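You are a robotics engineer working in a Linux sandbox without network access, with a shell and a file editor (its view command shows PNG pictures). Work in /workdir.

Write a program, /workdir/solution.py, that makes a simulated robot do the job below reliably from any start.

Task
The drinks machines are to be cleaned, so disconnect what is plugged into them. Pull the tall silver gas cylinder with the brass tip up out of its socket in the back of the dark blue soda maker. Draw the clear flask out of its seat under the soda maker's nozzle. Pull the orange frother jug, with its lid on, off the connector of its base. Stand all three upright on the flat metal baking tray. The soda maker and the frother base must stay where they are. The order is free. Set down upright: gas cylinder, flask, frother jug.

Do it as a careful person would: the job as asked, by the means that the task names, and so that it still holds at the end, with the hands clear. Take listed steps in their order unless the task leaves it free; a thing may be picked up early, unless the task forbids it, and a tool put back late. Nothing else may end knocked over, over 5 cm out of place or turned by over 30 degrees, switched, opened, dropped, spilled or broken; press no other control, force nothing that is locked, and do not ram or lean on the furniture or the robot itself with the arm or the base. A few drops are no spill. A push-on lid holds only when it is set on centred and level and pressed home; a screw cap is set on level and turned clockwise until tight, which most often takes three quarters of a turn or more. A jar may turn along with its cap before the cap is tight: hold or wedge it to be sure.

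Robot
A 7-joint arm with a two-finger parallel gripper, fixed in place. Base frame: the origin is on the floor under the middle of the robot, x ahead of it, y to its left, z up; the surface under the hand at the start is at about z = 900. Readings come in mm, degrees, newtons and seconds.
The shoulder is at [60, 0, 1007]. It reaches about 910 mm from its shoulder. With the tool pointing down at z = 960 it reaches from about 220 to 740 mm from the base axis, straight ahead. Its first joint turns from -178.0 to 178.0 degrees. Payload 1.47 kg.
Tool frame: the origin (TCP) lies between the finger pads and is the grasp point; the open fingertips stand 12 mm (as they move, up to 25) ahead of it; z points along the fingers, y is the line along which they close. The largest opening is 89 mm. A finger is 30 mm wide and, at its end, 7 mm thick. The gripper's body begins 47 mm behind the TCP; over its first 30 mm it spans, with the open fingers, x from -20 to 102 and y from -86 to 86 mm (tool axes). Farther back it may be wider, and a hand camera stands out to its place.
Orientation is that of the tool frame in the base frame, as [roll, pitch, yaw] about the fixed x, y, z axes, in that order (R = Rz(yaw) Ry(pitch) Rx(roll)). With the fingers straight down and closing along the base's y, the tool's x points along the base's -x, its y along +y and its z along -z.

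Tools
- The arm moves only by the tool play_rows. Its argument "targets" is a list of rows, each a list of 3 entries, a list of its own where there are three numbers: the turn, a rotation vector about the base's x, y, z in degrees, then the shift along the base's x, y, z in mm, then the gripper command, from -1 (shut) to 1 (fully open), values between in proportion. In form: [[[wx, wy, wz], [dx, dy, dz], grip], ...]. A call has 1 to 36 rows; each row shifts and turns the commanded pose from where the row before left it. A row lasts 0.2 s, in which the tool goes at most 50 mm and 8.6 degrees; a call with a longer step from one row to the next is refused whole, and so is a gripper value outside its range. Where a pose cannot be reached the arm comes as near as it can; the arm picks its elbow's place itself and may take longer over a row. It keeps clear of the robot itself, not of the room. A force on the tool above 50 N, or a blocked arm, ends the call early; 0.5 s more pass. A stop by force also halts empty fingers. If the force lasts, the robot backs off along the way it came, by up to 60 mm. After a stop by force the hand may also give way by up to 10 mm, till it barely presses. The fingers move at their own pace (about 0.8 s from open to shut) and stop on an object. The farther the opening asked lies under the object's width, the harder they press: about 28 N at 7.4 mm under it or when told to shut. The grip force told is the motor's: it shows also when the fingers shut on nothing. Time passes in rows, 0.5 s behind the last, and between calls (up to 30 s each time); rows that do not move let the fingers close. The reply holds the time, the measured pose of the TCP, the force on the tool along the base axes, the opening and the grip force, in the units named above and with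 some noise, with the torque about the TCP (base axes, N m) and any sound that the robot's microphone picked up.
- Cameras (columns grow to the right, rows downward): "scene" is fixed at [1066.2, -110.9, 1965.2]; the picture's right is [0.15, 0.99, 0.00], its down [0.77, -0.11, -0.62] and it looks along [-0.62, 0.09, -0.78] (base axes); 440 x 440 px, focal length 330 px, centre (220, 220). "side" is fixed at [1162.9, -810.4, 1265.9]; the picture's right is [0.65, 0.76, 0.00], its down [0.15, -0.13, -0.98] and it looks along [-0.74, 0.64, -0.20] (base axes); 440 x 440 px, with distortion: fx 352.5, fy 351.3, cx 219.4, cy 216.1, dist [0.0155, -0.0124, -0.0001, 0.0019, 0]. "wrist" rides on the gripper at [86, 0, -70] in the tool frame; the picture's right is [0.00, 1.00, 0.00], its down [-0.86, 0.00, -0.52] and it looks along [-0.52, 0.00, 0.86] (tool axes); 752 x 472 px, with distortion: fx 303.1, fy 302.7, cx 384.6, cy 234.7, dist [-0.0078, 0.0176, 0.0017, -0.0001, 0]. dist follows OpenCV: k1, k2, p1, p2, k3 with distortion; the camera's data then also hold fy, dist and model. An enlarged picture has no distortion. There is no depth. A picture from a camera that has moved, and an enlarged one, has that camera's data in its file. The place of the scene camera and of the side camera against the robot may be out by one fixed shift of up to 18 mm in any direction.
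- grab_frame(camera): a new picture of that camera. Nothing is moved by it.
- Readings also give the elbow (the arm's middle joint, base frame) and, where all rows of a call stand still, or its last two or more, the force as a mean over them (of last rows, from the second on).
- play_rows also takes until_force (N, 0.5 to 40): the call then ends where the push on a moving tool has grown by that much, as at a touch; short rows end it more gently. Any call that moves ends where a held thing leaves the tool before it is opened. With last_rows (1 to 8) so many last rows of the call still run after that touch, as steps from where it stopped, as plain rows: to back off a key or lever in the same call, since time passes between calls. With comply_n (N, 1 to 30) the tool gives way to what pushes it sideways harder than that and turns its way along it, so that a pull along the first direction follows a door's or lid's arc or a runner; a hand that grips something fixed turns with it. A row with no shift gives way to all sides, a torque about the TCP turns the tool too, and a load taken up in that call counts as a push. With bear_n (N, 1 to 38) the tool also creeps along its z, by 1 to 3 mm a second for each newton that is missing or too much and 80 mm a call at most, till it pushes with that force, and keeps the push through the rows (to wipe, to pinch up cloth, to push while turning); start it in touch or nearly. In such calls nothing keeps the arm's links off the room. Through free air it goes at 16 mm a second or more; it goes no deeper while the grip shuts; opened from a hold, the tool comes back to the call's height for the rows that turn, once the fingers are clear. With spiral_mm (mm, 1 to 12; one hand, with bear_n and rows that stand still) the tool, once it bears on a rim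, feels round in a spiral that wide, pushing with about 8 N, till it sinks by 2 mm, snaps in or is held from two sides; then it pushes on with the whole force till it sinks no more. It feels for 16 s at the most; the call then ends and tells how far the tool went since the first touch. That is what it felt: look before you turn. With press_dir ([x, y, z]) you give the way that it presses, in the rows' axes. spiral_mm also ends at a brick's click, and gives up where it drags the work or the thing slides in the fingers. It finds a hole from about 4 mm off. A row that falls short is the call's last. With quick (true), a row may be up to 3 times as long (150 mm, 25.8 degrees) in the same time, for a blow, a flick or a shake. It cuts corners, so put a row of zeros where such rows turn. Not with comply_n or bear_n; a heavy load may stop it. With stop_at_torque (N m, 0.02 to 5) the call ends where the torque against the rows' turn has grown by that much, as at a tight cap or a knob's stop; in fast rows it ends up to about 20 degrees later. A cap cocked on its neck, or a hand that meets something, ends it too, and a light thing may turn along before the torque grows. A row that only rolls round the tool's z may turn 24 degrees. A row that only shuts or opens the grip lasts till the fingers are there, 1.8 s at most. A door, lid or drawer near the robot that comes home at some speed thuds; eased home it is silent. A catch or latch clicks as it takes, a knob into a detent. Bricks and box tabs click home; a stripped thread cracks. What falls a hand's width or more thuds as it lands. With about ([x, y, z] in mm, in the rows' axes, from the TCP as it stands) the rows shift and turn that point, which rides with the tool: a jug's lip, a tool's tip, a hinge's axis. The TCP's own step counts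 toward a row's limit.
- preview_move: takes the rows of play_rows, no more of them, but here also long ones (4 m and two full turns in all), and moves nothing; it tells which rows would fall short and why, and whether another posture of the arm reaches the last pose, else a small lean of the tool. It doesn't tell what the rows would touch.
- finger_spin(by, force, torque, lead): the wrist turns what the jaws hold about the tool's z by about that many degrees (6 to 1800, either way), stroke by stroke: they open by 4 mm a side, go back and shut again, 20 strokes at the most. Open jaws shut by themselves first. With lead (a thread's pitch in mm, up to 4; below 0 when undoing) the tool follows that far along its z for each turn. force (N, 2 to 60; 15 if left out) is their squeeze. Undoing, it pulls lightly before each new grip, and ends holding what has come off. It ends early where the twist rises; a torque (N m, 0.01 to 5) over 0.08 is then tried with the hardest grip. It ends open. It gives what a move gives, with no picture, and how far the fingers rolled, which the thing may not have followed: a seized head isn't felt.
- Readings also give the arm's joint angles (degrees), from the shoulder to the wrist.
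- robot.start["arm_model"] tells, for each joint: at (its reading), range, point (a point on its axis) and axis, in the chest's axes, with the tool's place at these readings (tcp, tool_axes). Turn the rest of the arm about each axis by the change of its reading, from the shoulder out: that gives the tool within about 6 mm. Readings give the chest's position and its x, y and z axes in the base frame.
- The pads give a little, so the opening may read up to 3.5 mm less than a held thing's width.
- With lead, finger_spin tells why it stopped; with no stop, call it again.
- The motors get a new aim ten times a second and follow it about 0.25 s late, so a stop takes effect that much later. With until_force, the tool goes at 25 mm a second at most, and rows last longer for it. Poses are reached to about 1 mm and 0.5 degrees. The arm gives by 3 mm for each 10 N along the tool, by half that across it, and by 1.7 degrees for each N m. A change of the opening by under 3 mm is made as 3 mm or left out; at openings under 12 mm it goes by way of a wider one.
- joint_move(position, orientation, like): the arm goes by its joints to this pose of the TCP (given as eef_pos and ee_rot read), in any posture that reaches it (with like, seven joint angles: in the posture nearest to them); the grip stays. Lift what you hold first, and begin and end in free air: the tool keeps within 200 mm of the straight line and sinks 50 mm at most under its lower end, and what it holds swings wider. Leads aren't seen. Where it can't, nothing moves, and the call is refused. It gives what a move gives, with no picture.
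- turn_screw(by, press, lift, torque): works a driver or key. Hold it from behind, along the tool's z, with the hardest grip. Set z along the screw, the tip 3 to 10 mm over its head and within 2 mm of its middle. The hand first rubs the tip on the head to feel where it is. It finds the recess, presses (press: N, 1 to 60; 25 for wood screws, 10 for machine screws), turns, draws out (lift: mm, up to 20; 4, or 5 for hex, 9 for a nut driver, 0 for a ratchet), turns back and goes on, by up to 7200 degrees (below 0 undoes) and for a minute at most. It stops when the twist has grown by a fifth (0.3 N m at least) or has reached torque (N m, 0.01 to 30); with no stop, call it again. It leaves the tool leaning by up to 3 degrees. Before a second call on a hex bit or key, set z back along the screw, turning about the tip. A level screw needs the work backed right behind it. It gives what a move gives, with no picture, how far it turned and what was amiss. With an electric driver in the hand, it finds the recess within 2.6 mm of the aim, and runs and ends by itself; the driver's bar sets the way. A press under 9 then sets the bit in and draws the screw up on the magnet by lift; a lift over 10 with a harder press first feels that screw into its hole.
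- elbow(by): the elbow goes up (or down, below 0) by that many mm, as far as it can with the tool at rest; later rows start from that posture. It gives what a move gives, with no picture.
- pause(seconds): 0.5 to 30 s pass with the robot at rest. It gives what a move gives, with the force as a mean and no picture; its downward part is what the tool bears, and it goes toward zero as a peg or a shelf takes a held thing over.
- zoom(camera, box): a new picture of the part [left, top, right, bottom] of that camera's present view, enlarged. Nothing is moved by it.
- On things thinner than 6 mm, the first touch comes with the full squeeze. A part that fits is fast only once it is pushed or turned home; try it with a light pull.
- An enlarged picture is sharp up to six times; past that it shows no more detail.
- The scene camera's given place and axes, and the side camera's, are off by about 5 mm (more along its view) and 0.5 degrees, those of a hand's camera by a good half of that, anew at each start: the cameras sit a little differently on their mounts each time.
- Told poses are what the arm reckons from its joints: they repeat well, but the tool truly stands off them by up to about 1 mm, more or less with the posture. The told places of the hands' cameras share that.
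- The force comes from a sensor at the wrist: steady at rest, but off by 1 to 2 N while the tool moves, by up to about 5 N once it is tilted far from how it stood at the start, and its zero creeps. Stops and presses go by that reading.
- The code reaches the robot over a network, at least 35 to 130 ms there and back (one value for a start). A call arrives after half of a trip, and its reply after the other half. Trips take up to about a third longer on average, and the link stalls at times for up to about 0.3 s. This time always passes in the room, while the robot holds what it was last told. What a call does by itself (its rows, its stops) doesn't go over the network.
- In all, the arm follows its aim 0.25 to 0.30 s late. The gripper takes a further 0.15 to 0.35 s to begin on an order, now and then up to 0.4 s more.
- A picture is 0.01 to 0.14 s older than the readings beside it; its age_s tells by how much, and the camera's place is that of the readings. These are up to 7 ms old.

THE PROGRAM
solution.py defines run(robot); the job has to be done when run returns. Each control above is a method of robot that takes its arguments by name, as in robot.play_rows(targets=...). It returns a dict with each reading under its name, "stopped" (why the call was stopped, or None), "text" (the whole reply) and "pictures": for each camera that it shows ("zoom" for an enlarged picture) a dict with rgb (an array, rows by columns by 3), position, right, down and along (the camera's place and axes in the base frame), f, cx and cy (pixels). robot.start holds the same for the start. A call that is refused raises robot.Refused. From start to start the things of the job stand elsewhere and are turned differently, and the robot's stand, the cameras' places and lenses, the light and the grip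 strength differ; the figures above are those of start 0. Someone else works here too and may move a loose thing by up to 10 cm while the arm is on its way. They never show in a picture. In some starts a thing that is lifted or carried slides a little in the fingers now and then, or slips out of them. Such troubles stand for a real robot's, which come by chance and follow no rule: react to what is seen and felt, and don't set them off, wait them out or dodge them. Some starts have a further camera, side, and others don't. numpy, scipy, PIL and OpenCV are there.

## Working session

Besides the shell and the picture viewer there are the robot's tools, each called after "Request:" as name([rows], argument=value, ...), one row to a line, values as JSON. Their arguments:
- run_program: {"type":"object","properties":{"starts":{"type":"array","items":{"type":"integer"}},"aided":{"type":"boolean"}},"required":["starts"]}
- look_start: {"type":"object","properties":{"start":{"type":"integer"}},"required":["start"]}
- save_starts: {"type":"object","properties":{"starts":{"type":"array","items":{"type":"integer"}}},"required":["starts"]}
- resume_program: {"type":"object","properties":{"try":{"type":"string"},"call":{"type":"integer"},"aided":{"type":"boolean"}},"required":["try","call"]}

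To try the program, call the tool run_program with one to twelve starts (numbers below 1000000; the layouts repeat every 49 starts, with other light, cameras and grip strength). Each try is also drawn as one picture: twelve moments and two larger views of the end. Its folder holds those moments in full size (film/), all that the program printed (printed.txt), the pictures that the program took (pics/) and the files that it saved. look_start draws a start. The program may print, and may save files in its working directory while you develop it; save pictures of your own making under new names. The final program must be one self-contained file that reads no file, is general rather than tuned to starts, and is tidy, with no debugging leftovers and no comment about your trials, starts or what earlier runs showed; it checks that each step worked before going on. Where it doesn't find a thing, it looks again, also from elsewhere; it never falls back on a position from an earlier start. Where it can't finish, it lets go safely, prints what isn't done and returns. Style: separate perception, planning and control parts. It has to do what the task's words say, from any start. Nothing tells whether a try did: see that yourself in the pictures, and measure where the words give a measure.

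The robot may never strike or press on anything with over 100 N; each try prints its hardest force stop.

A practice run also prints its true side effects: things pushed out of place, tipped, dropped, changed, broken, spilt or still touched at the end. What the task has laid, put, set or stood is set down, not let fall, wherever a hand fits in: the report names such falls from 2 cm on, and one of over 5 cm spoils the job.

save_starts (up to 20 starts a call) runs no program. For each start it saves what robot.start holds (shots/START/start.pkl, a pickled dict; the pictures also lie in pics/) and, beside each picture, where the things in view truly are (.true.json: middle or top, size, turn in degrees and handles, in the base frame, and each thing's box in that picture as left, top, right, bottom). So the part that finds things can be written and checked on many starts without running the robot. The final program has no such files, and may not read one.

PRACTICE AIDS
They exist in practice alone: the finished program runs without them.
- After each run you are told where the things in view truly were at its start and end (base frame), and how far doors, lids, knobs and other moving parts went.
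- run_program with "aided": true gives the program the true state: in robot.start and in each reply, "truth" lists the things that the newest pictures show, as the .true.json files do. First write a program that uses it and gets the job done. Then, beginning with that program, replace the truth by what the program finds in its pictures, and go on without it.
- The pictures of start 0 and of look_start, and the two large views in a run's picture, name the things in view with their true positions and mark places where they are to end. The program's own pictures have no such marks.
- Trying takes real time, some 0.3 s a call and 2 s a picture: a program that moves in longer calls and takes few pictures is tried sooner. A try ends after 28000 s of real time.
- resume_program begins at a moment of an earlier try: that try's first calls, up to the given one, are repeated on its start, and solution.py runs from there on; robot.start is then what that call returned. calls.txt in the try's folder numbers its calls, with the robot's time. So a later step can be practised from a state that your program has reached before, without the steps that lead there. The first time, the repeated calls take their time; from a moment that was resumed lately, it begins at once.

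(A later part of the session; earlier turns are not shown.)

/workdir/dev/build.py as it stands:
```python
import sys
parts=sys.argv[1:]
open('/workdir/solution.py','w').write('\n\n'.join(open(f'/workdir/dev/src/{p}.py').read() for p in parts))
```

```bash
cd /workdir && sed -n 420,810p dev/src/c_plan.py
```

```text
            path += [np.r_[np.zeros(6), stop[2]]] if abs(stop[2]) > 6 else []
            path += [move_between(*stop[:2], *after[:2])] if after else []
        return path

    def _polish(self, start, path, goal, cost):
        idle = 0
        for _ in range(14):
            if idle == 2 or len(path) == 1:
                break
            paths = [self._vary(start, path) for _ in range(self.BATCH)]
            costs = self.judge(start, paths, [goal] * len(paths))
            idle = 0 if costs.min() < cost - 8 else idle + 1
            if costs.min() < cost:
                path, cost = paths[np.argmin(costs)], costs.min()
        return path, cost

    def route(self, start, goals, rounds=50):
        """The goal chosen, the moves to it and their cost, or None."""
        if not goals:
            return None
        behind = Tree([goal.posture for goal in goals], [goal.cost + goal.leg_cost for goal in goals])
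        ahead, best, spare = Tree([start], [0.0]), (np.inf, None, None), 2
        a, b = np.zeros(self.BATCH, int), self.rng.integers(len(goals), size=self.BATCH)
        for _ in range(rounds):
            joins = self._join(ahead, behind, a, b)
            if joins:
                costs = self.judge(start, [path for path, _ in joins], [goals[root] for _, root in joins])
                path, root = joins[np.argmin(costs)]
                best = min(best, (costs.min(), path, goals[root]), key=lambda way: way[0])
            if np.isfinite(best[0]):
                spare -= 1
                if spare < 0 or len(best[1]) == 1:
                    break
            new_a, new_b = self._wander(ahead, behind), self._wander(behind, ahead)
            a = np.r_[0, new_a, ahead.nearest(behind.postures[new_b])[0]]
            b = np.r_[behind.nearest(ahead.postures[np.r_[0, new_a]])[0], new_b]
        return (best[2], *self._polish(start, best[1], best[2], best[0])) if np.isfinite(best[0]) else None


# A pose to work at: the fingers' opening there, the hold, the thing as it then stands, how much this choice is disliked,
# and how far the thing leans away from the fingers while it hangs free.
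Work = namedtuple("Work", "pos rot opening hold thing cost lean", defaults=[0.0])
# A posture in free room, the legs from it in to the work and out again, and their costs.
Goal = namedtuple("Goal", "posture legs cost leg_cost work")
# One half of a visit: the hand with its load (at the work, and in free room), the things about, and its first move off the work.
Side = namedtuple("Side", "hand free_hand things first")
# A pose on the way; with a rise, a swing of the elbow at that pose.
Stop = namedtuple("Stop", "pos rot rise")
# The stops through free room and those of the legs, the work, the last posture and the cost.
Plan = namedtuple("Plan", "way legs work end cost")
LEGS_IN = 3


def stops_of(pos, rot, moves):
    stops = []
    for move in moves:
        pos, rot = pos + move[:3], turn(move[3:6]) @ rot
        stops.append(Stop(pos, rot, move[6]))
    return stops


def moves_through(pos, rot, stops):
    moves = np.zeros((len(stops), 7))
    for move, stop in zip(moves, stops):
        if stop.rise:
            move[6] = stop.rise
        else:
            move[:], pos, rot = move_between(pos, rot, stop.pos, stop.rot), stop.pos, stop.rot
    return moves


def following(pose, before, now):
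    """A stop or work that was planned for a thing at one place, for the thing at another."""
    return pose._replace(pos=now.place(before.local(pose.pos)), rot=turn(UP * (now.yaw - before.yaw)) @ pose.rot)


class Planner:
    """Turns poses to work at into goals, with the low and tight moves that lead in to them and out again."""

    SLACK, BATCH, FAILED, PATIENCE = 8.0, 64, 1e4, 3
    WAY_SPREAD = ((30, 30, 0, 0, 0, 12, 0), (30, 30, 20, 0, 0, 10, 0))

    def __init__(self, arm, rng):
        self.arm, self.rng = arm, rng
        self.variety, self.blocks, self.good_ways = 1.0, [], deque(maxlen=16)

    def free_space(self, things, hand):
        obstacles = prisms_of(things) + self.blocks + CLUTTER
        return Space(self.arm, obstacles, obstacles, hand)

    def leg_space(self, things, hand, for_hand=True):
        obstacles = prisms_of(things) + self.blocks
        return Space(self.arm, obstacles + CLUTTER[:1], obstacles if for_hand else [], hand, self.SLACK)

    def postures(self, poses, space, margin, seeds=30):
        """Random postures that reach the poses with room to spare, the pose of each, and its room."""
        which = np.repeat(np.arange(len(poses)), seeds)
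        pos, rot = (np.array([pose[k] for pose in poses])[which] for k in (0, 1))
        q, good = self.arm.solve(self.rng.uniform(self.arm.low, self.arm.high, (len(which), 7)), pos, rot, 25)
        good &= self.arm.play(q) > 0
        q, which = q[good], which[good]
        room = np.concatenate([space.clearance(part) for part in np.array_split(q, 1 + len(q) // 200)])
        return q[room > margin], which[room > margin], room[room > margin]

    def looks(self, target, distances, blind, things, hand, shunned):
        """Goals from which the hand camera has a free view of the target, not along a blind bearing nor from a shunned place."""
        others = [thing for thing in things if np.linalg.norm((thing.origin - target)[:2]) > 135]
        rng, obstacles, poses = self.rng, prisms_of(others) + ROBOT_STAND, []
        for azimuth in bearing(target - self.arm.points[0]) + rng.uniform(-75, 75, 500):
            if any(abs(wrapped(azimuth - along)) < 45 for along in blind):
                continue
            dip, camera_up, distance = rng.uniform(25, 70), rng.random() < 0.6, rng.uniform(*distances)
            rot = tool_axes(azimuth, dip + CAMERA_DIP * (-1 if camera_up else 1), camera_up)
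            eye = target - distance * rot @ [-np.sin(np.radians(CAMERA_DIP)), 0, np.cos(np.radians(CAMERA_DIP))]
            pos = eye - rot @ CAMERA_PLACE
            if (self.arm.stretch(pos, rot) < 630 and all(np.linalg.norm(eye - place) > 120 for place in shunned)
                    and prism_distance(np.linspace(eye, target, 20)[:-3], obstacles).min() > 40):
                poses.append((pos, rot, 0.3 * (distance - distances[0])))
        if not poses:
            return []
        q, which, room = self.postures(poses[:90], self.free_space(things, hand), MARGIN + 20, 8)
        return [Goal(posture, np.zeros((0, 7)), poses[i][2] + 2 * max(0, 70 - free), 0, None)
                for posture, i, free in zip(q, which, room)]

    def escape(self, q, space):
        """The shift that gains the most room from a tight place."""
        ways = self.rng.normal(size=(150, 3))
        ways *= 15 / np.linalg.norm(ways, axis=1, keepdims=True)
        postures, rooms = np.tile(q, (len(ways), 1)), []
        for _ in range(5):
            postures = space.sweep(postures, np.pad(ways, ((0, 0), (0, 4))), np.inf)[0]
            rooms.append(space.clearance(postures))
        best = np.argmax(np.sum(rooms, axis=0))
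        return self.arm.pose(postures[best])[0] - self.arm.pose(q)[0]

    def random_ways(self, q, hand):
        """For each posture a level move and a steep one that takes the hand up above the clutter: (n, 2, 7)."""
        rng, count, (pos, rot) = self.rng, len(q), self.arm.tool(q)
        ways, inward = np.zeros((count, 2, 7)), bearing(self.arm.points[0] - pos)
        backward = rng.random(count) < 0.4
        way = np.where(backward, bearing(-rot[:, :, 2]) + rng.normal(0, 25, count), inward + rng.uniform(-150, 150, count))
        reach = rng.uniform(20, 180, count) * (rng.random(count) < 0.7)
        to_radial = wrapped(inward + 180 - bearing(rot[:, :, 2])) * (np.abs(rot[:, 2, 2]) < 0.8)
        lowest = (pos[:, None, 2] + rot[:, 2] @ hand[:, :3].T - hand[:, 3]).min(axis=1)
        rise = np.maximum(0, CLUTTER[0][7] + MARGIN + rng.uniform(8, 130, count) - lowest)
        drift = rise * rng.uniform(0, 1.2, count) * (rng.random(count) < 0.7)
        ways[:, 0, :3] = heading(way) * reach[:, None]
        ways[:, 0, 5] = np.clip(to_radial * rng.uniform(-0.3, 0.8, count), -reach / 2, reach / 2) * (rng.random(count) < 0.7)
        ways[:, 1, :3] = heading(inward + rng.normal(0, 45, count)) * drift[:, None] + UP * rise[:, None]
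        ways[:, 1, 5] = np.clip(to_radial * rng.uniform(-0.2, 0.6, count), -rise / 2, rise / 2) * (rng.random(count) < 0.6)
        return ways

    def ways_out(self, q, side):
        """From each posture a way to free room: its legs (n, 3, 7), end posture and cost, which is infinite where none is found.

        After the side's first move random ways are tried, then, as long as that helps, ways near those that did best.
        """
        rng, space, free = self.rng, self.leg_space(side.things, side.hand), self.free_space(side.things, side.free_hand)
        legs, costs = np.zeros((len(q), 3, 7)), np.full(len(q), np.inf)
        legs[:, 0, :3] = side.first
        off, first_costs = space.follow(q, legs[:, :1], LEG_MARGIN)
        able, ends, tried, idle = np.nonzero(np.isfinite(first_costs))[0], off.copy(), [], 0
        which = rng.choice(able, self.BATCH if len(able) else 0)
        ways = self.random_ways(off[which], side.free_hand)
        ways[:len(self.good_ways)] = np.reshape(self.good_ways, (-1, 2, 7))[:len(ways)]
        while len(able) and idle <= self.variety and len(tried) < 8 * self.BATCH:
            middle, level_part, level_cost = space.sweep(off[which], ways[:, 0], LEG_MARGIN + 1)
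            end, steep_part, steep_cost = space.sweep(middle, ways[:, 1], LEG_MARGIN + 1)
            made = ways * np.column_stack([level_part, steep_part])[..., None]
            reach, drift = np.linalg.norm(made[..., :2], axis=2).T
            lack = MARGIN + 3 - free.clearance(end)
            scores = np.where(lack > 0, self.FAILED + 5 * lack - reach, level_cost + steep_cost + 0.3 * reach + 0.1 * drift)
            for i, way, posture, score in zip(which, made, end, scores):
                if score < min(costs[i], self.FAILED / 2):
                    legs[i, 1:], ends[i], costs[i] = way, posture, score
            if scores.min() < 60:
                break
            idle += bool(tried) and scores.min() > tried[0][0] - 10
            tried = sorted(tried + list(zip(scores, which, ways)), key=lambda entry: entry[0])
            _, which, ways = map(np.array, zip(*(tried[k] for k in rng.integers(6, size=self.BATCH))))
            which = np.where(rng.random(self.BATCH) < 0.3, rng.choice(able, self.BATCH), which)
            ways += rng.normal(0, self.WAY_SPREAD, ways.shape) * rng.random((self.BATCH, 2, 1))
        if np.isfinite(costs).any():
            self.good_ways.append(legs[np.argmin(costs), 1:])
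        return legs, ends, costs

    def visits(self, works, sides, things, wanted=7):
        """Goals at the best of the works; `sides` gives a work's way in (backward) and its way out."""
        works = sorted(works, key=lambda work: work.cost + self.variety * self.rng.uniform(0, 60))[:120]
        if not works:
            return []
        q, which, room = self.postures(works, self.leg_space(things, hand_spheres(40), for_hand=False), LEG_MARGIN + 1, 40)
        order = {i: works[i].cost + 6 * max(0, 40 - room[which == i].max()) + self.variety * self.rng.uniform(0, 30)
                 for i in set(which)}
        goals, served = [], 0
        for i in (sorted(order, key=order.get) * 2)[:45]:
            mine = q[which == i][np.argsort(-np.minimum(room[which == i], 30), kind="stable")[:8]]
            way_in, way_out = sides(works[i])
            legs_out, _, cost_out = self.ways_out(mine, way_out)
            made = np.isfinite(cost_out)
            if not made.any():
                continue
            legs_in, starts, cost_in = self.ways_out(mine[made], way_in)
            for start, a, b, cost in zip(starts, legs_in, legs_out[made], cost_in + cost_out[made]):
                if np.isfinite(cost):
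                    goals.append(Goal(start, np.vstack([-a[::-1], b]), works[i].cost + 0.2 * cost, 0.3 * cost, works[i]))
            served += np.isfinite(cost_in).any()
            if served == wanted:
                break
        return goals

    def plan(self, q, goals, things, hand, upright=False):
        """The way from a posture to the best of the goals, or None."""
        router = Router(self.free_space(things, hand), self.leg_space(things, hand, for_hand=False), self.rng, upright)
        found = router.route(q, goals)
        if not found:
            return None
        goal, moves, cost = found
        stops = stops_of(*self.arm.pose(q), [*moves, *goal.legs])
        end = router.space.follow(q, np.array([[*moves, *goal.legs]]), -np.inf)[0][0]
        return Plan(stops[:len(moves)], stops[len(moves):], goal.work, end, cost)

    def still_free(self, q, plan, things, hand):
        """Whether the rest of a plan can be made from this posture, with a little leeway on the margins."""
        moves = moves_through(*self.arm.pose(q), plan.way + plan.legs)[None]
        q, way_cost = self.free_space(things, hand).follow(q, moves[:, :len(plan.way)], MARGIN, 5)
        leg_cost = self.leg_space(things, hand, for_hand=False).follow(q, moves[:, len(plan.way):], LEG_MARGIN, 4)[1]
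        return np.isfinite(way_cost + leg_cost)[0]

    def picks(self, q, thing, hold, others):
        """Plans, each with another grasp, to take a thing by a hold and bring it out into free room."""
        things, works = others + [thing], grasps(self.arm, thing, hold, others, self.blocks)
        goals = self.visits(works, lambda work: (open_side(work, things), lifting_side(work, others)), others)
        while plan := self.plan(q, goals, things, hand_spheres(max(fit[1] for fit in hold.fits))):
            yield plan
            goals = [goal for goal in goals if goal.work is not plan.work]

    def carry(self, q, grasp, tray, others):
        """A plan to stand the held thing on the tray, keeping it upright all the way."""
        works = [work for spot, cost in tray_spots(self.arm, tray, grasp.thing, others)
                 for work in settings(self.arm, grasp, spot, cost, prisms_of(others) + self.blocks)]
        goals = self.visits(works, lambda work: (lowering_side(work, others), open_side(work, others + [work.thing])), others)
        return self.plan(q, goals, others, loaded_hand(grasp), upright=True)

    def transfer(self, q, thing, tray, others):
        """Plans to pick a thing up and to carry it to the tray: the best of a few, by the safest hold that allows any."""
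        for hold, _ in product(HOLDS[thing.name], range(self.PATIENCE)):
            pairs = [(pick, carry) for pick in islice(self.picks(q, thing, hold, others), 3)
                     if (carry := self.carry(pick.end, pick.work, tray, others))]
            if pairs:
                return min(pairs, key=lambda pair: pair[0].cost + 2 * pair[1].cost)
        return None


def hand_room(hand, places, rot, obstacles):
    """The least clearance of the hand's spheres with the tool at any of these places."""
    centres = hand[:, :3] @ rot.T + np.reshape(places, (-1, 1, 3))
    return (prism_distance(centres, obstacles).min(axis=2) - hand[:, 3]).min()


# A way to hold a thing: the point in its frame and its width there, how far the fingers must draw back to be clear of it,
# how far it may slide down in them, the azimuths of the fingers in its frame, their pitches with the camera up and with it
# down (the best first), and fits: how far the point lies ahead of the TCP, the opening, and how much that is disliked.
Hold = namedtuple("Hold", "point width back sag azimuths pitches_up pitches_down fits")
ALL_ROUND = range(0, 360, 5)
ACROSS_THE_HANDLE = [side * (90 + skew) for skew in np.arange(-5, 31, 2.5) for side in (-1, 1)]
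JUG_HANDLE = Hold((81.5, 0, 78), width=12, back=42, sag=30, azimuths=ACROSS_THE_HANDLE,
                  pitches_up=(34, 32, 36, 40), pitches_down=(), fits=((0, 24, 0), (4, 26, 45), (8, 28, 100), (13, 28, 180)))
FLASK_BODY = Hold((0, 0, 100), width=79, back=40, sag=55, azimuths=ALL_ROUND,
                  pitches_up=(10, 14, 5), pitches_down=(20, 15), fits=((0, 88.5, 0), (4, 88.5, 60), (8, 88.5, 130)))
FLASK_NECK = Hold((0, 0, 203), width=42, back=32, sag=25, azimuths=ALL_ROUND,
                  pitches_up=(0, 5, -5, 10), pitches_down=(5, 15, 22), fits=((7, 62, 0), (13, 54, 20)))
CYLINDER_BODY = Hold((0, 0, 150), width=60, back=40, sag=105, azimuths=ALL_ROUND,
                     pitches_up=(15, 8, 22, 0, -10), pitches_down=(20, 10, 0, 30), fits=((4, 76, 0), (9, 70, 20)))
CYLINDER_TIP = Hold((0, 0, 288), width=23, back=35, sag=30, azimuths=ALL_ROUND,
                    pitches_up=(20, 35, 5, 50, 65, 80), pitches_down=(20, 35, 5, 50, 65, 80), fits=((6, 44, 0), (15, 34, 20)))
# The holds of each thing, those that bear the most sliding first.
HOLDS = {"frother jug": [JUG_HANDLE, JUG_HANDLE._replace(pitches_up=(20, 27, 45, 50), pitches_down=(30, 40, 50))],
         "flask": [FLASK_BODY, FLASK_BODY._replace(point=(0, 0, 116), sag=40), FLASK_NECK],
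         "gas cylinder": [CYLINDER_BODY, CYLINDER_BODY._replace(point=(0, 0, 195), sag=60), CYLINDER_TIP]}
HOVER = 20.0
# The lift that frees each thing from its seat, and about what it weighs.
LIFTS = {"frother jug": 25, "flask": 20, "gas cylinder": 62}
WEIGHTS = {"frother jug": 4.0, "flask": 1.3, "gas cylinder": 9.5}


def grasps(arm, thing, hold, others, blocks):
    """The poses from which the open hand fits round the thing, and the shut one can lift it."""
    fixed, own, shut, works = prisms_of(others) + blocks, prisms_of([thing]), hand_spheres(hold.width), []
    tilts = [(pitch, camera_up, 8 * rank + 40 * (not camera_up))
             for camera_up, pitches in ((True, hold.pitches_up), (False, hold.pitches_down))
             for rank, pitch in enumerate(pitches)]
    for ahead, opening, cost in hold.fits:
        hand = hand_spheres(opening)
        for azimuth, (pitch, camera_up, dislike) in product(hold.azimuths, tilts):
            rot = tool_axes(thing.yaw + azimuth, pitch, camera_up)
            pos = thing.place(hold.point) - ahead * rot[:, 2]
            stretch = arm.stretch(pos, rot)
            if stretch < 647:
                room = hand_room(hand, [pos - back * rot[:, 2] for back in (0, 10, 20, 35)], rot, fixed + own)
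                lifted = hand_room(shut, [pos + LIFTS[thing.name] * UP], rot, fixed)
                lever = abs(hold.point[0] * np.cos(np.radians(azimuth)))
                if room > 1.2 and lifted > 2.5:
                    works.append(Work(pos, rot, opening, hold, thing,
                                      cost + dislike + 2 * lever + 12 * max(0, 10 - min(room, lifted)) + max(0, stretch - 600)))
    return works


def hanging(work):
    return Leaning(work.thing, work.thing.place(work.hold.point), heading(bearing(work.rot[:, 2])), work.lean)


def loaded_hand(work, sagged=True):
    """The spheres of the hand and its load, with or without room for the load to slide down."""
    load = load_spheres(hanging(work), work.pos, work.rot)
    slid = [load[0] - np.r_[share * work.hold.sag * work.rot[2], 0] for share in (0.5, 1) if sagged]
    righted = [load_spheres(work.thing, work.pos, work.rot)] if work.lean else []
    return np.vstack([hand_spheres(work.hold.width), load, *slid, *righted])


def righting(work):
    """Shifts of the tool from the work's pose, from where its load first touches down till that has rolled upright on its rim."""
    ahead, leans = heading(bearing(work.rot[:, 2])), np.linspace(work.lean, 0, 1 + int(np.ceil(abs(work.lean) / 12)))
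    lever = work.thing.place(work.hold.point) - work.thing.origin - np.sign(work.lean) * foot_radius(work.thing) * ahead
    return turn(leans[:, None] * np.cross(UP, ahead)) @ lever - lever


def open_side(work, things):
    hand = hand_spheres(work.opening)
    return Side(hand, hand, things, -work.hold.back * work.rot[:, 2])


def lifting_side(work, others):
    return Side(loaded_hand(work, sagged=False), loaded_hand(work), others, UP * LIFTS[work.thing.name])


def lowering_side(work, others):
    return Side(loaded_hand(work), loaded_hand(work), others, righting(work)[0] + UP * (work.hold.sag + HOVER))


# From the frother base: the socket rail that it is plugged into, and room for what stands behind and beside the machines.
ROUND_THE_FROTHER = [prism(-175, 412, 0, 31, 500, 0, 0, TABLE + 114), prism(455, 480, 0, 300, 500, 53, 0, TABLE + 145),
                     prism(610, 275, 0, 300, 500, 125, 0, TABLE + 170), prism(360, 665, 0, 500, 500, 0, 0, TABLE + 160),
                     prism(430, -830, 0, 300, 300, 0, 0, TABLE + 100), prism(560, -300, 0, 300, 300, 0, 0, TABLE + 130)]


def far_corner(arm, tray):
    """The signs of the tray's own axes that lead away from the robot."""
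    return -np.sign(tray.local(arm.points[0])[:2])


def surroundings(arm, things, sought=()):
    """Blocks that bound the clearings in which the hand may go low, and cover the counter while a tall thing is unfound."""
    unfound = [thing for thing in sought if thing.name not in things and thing.name not in SEATS]
    blocks = [prism(1290, 0, 0, 1000, 2000, 0, 0, max(part[7] for part in prisms_of(unfound)))] if unfound else []
    if tray := things.get("tray"):
        u, v = far_corner(arm, tray) * (TRAY_HALF + 330)
        blocks += [prism(*tray.place([u, 0, 0])[:2], tray.yaw, 300, 600, 0, 0, TABLE + 110),
                   prism(*tray.place([0, v, 0])[:2], tray.yaw, 600, 300, 0, 0, TABLE + 35)]
    if base := things.get("frother base"):
        blocks += [block + prism(base.x, base.y, 0, 0, 0, 0, 0, 0) for block in ROUND_THE_FROTHER]
    return blocks


def floor_left(tray, thing):
    """How far the foot of a thing is from the edge of the tray's floor, across and along the tray."""
    return TRAY_HALF - np.abs(tray.local(thing.origin)[:2]) - foot_radius(thing)


def tray_spots(arm, tray, thing, others):
    """Places on the tray with their costs. It is filled from its far end, which is kept for the bulky jug."""
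    standing = [other for other in others if other.name in HOLDS and floor_left(tray, other).min() > 0]
    rank = 0 if thing.name == "frother jug" else 1 + sum(other.name != "frother jug" for other in standing)
    slot = far_corner(arm, tray) * ((-20, 112), (25, -12), (-50, -105))[rank]
    half = floor_left(tray, replace(thing, x=tray.x, y=tray.y)) - 22
    for local in half * np.array(list(product(np.linspace(-1, 1, 5), np.linspace(-1, 1, 9)))):
        spot = tray.place([*local, TRAY_FLOOR])
        crowding = sum(3 * max(0, 135 - np.linalg.norm(other.origin - spot)) for other in standing)
        yield spot, np.linalg.norm(local - slot) + crowding


def settings(arm, grasp, spot, cost, obstacles):
    """The poses at which the held thing stands on the spot, turned any way."""
    hand, works = loaded_hand(grasp), []
    for spin in range(-180, 180, 10):
        thing = grasp.thing.moved(spot - grasp.thing.origin, spin)
        pos, rot = following(grasp, grasp.thing, thing)[:2]
        stretch = arm.stretch(pos, rot)
        if stretch < 635 and (room := hand_room(hand, [pos, pos + grasp.hold.sag * UP], rot, obstacles)) > 12:
            works.append(grasp._replace(pos=pos, rot=rot, thing=thing, cost=cost + 3 * max(0, 40 - room) + max(0, stretch - 580)))
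    return works
```

```bash
cd /workdir && python3 dev/build.py a_head b_see c_plan d_ctl x_log && wc -l solution.py
```

```text
1994 solution.py
```

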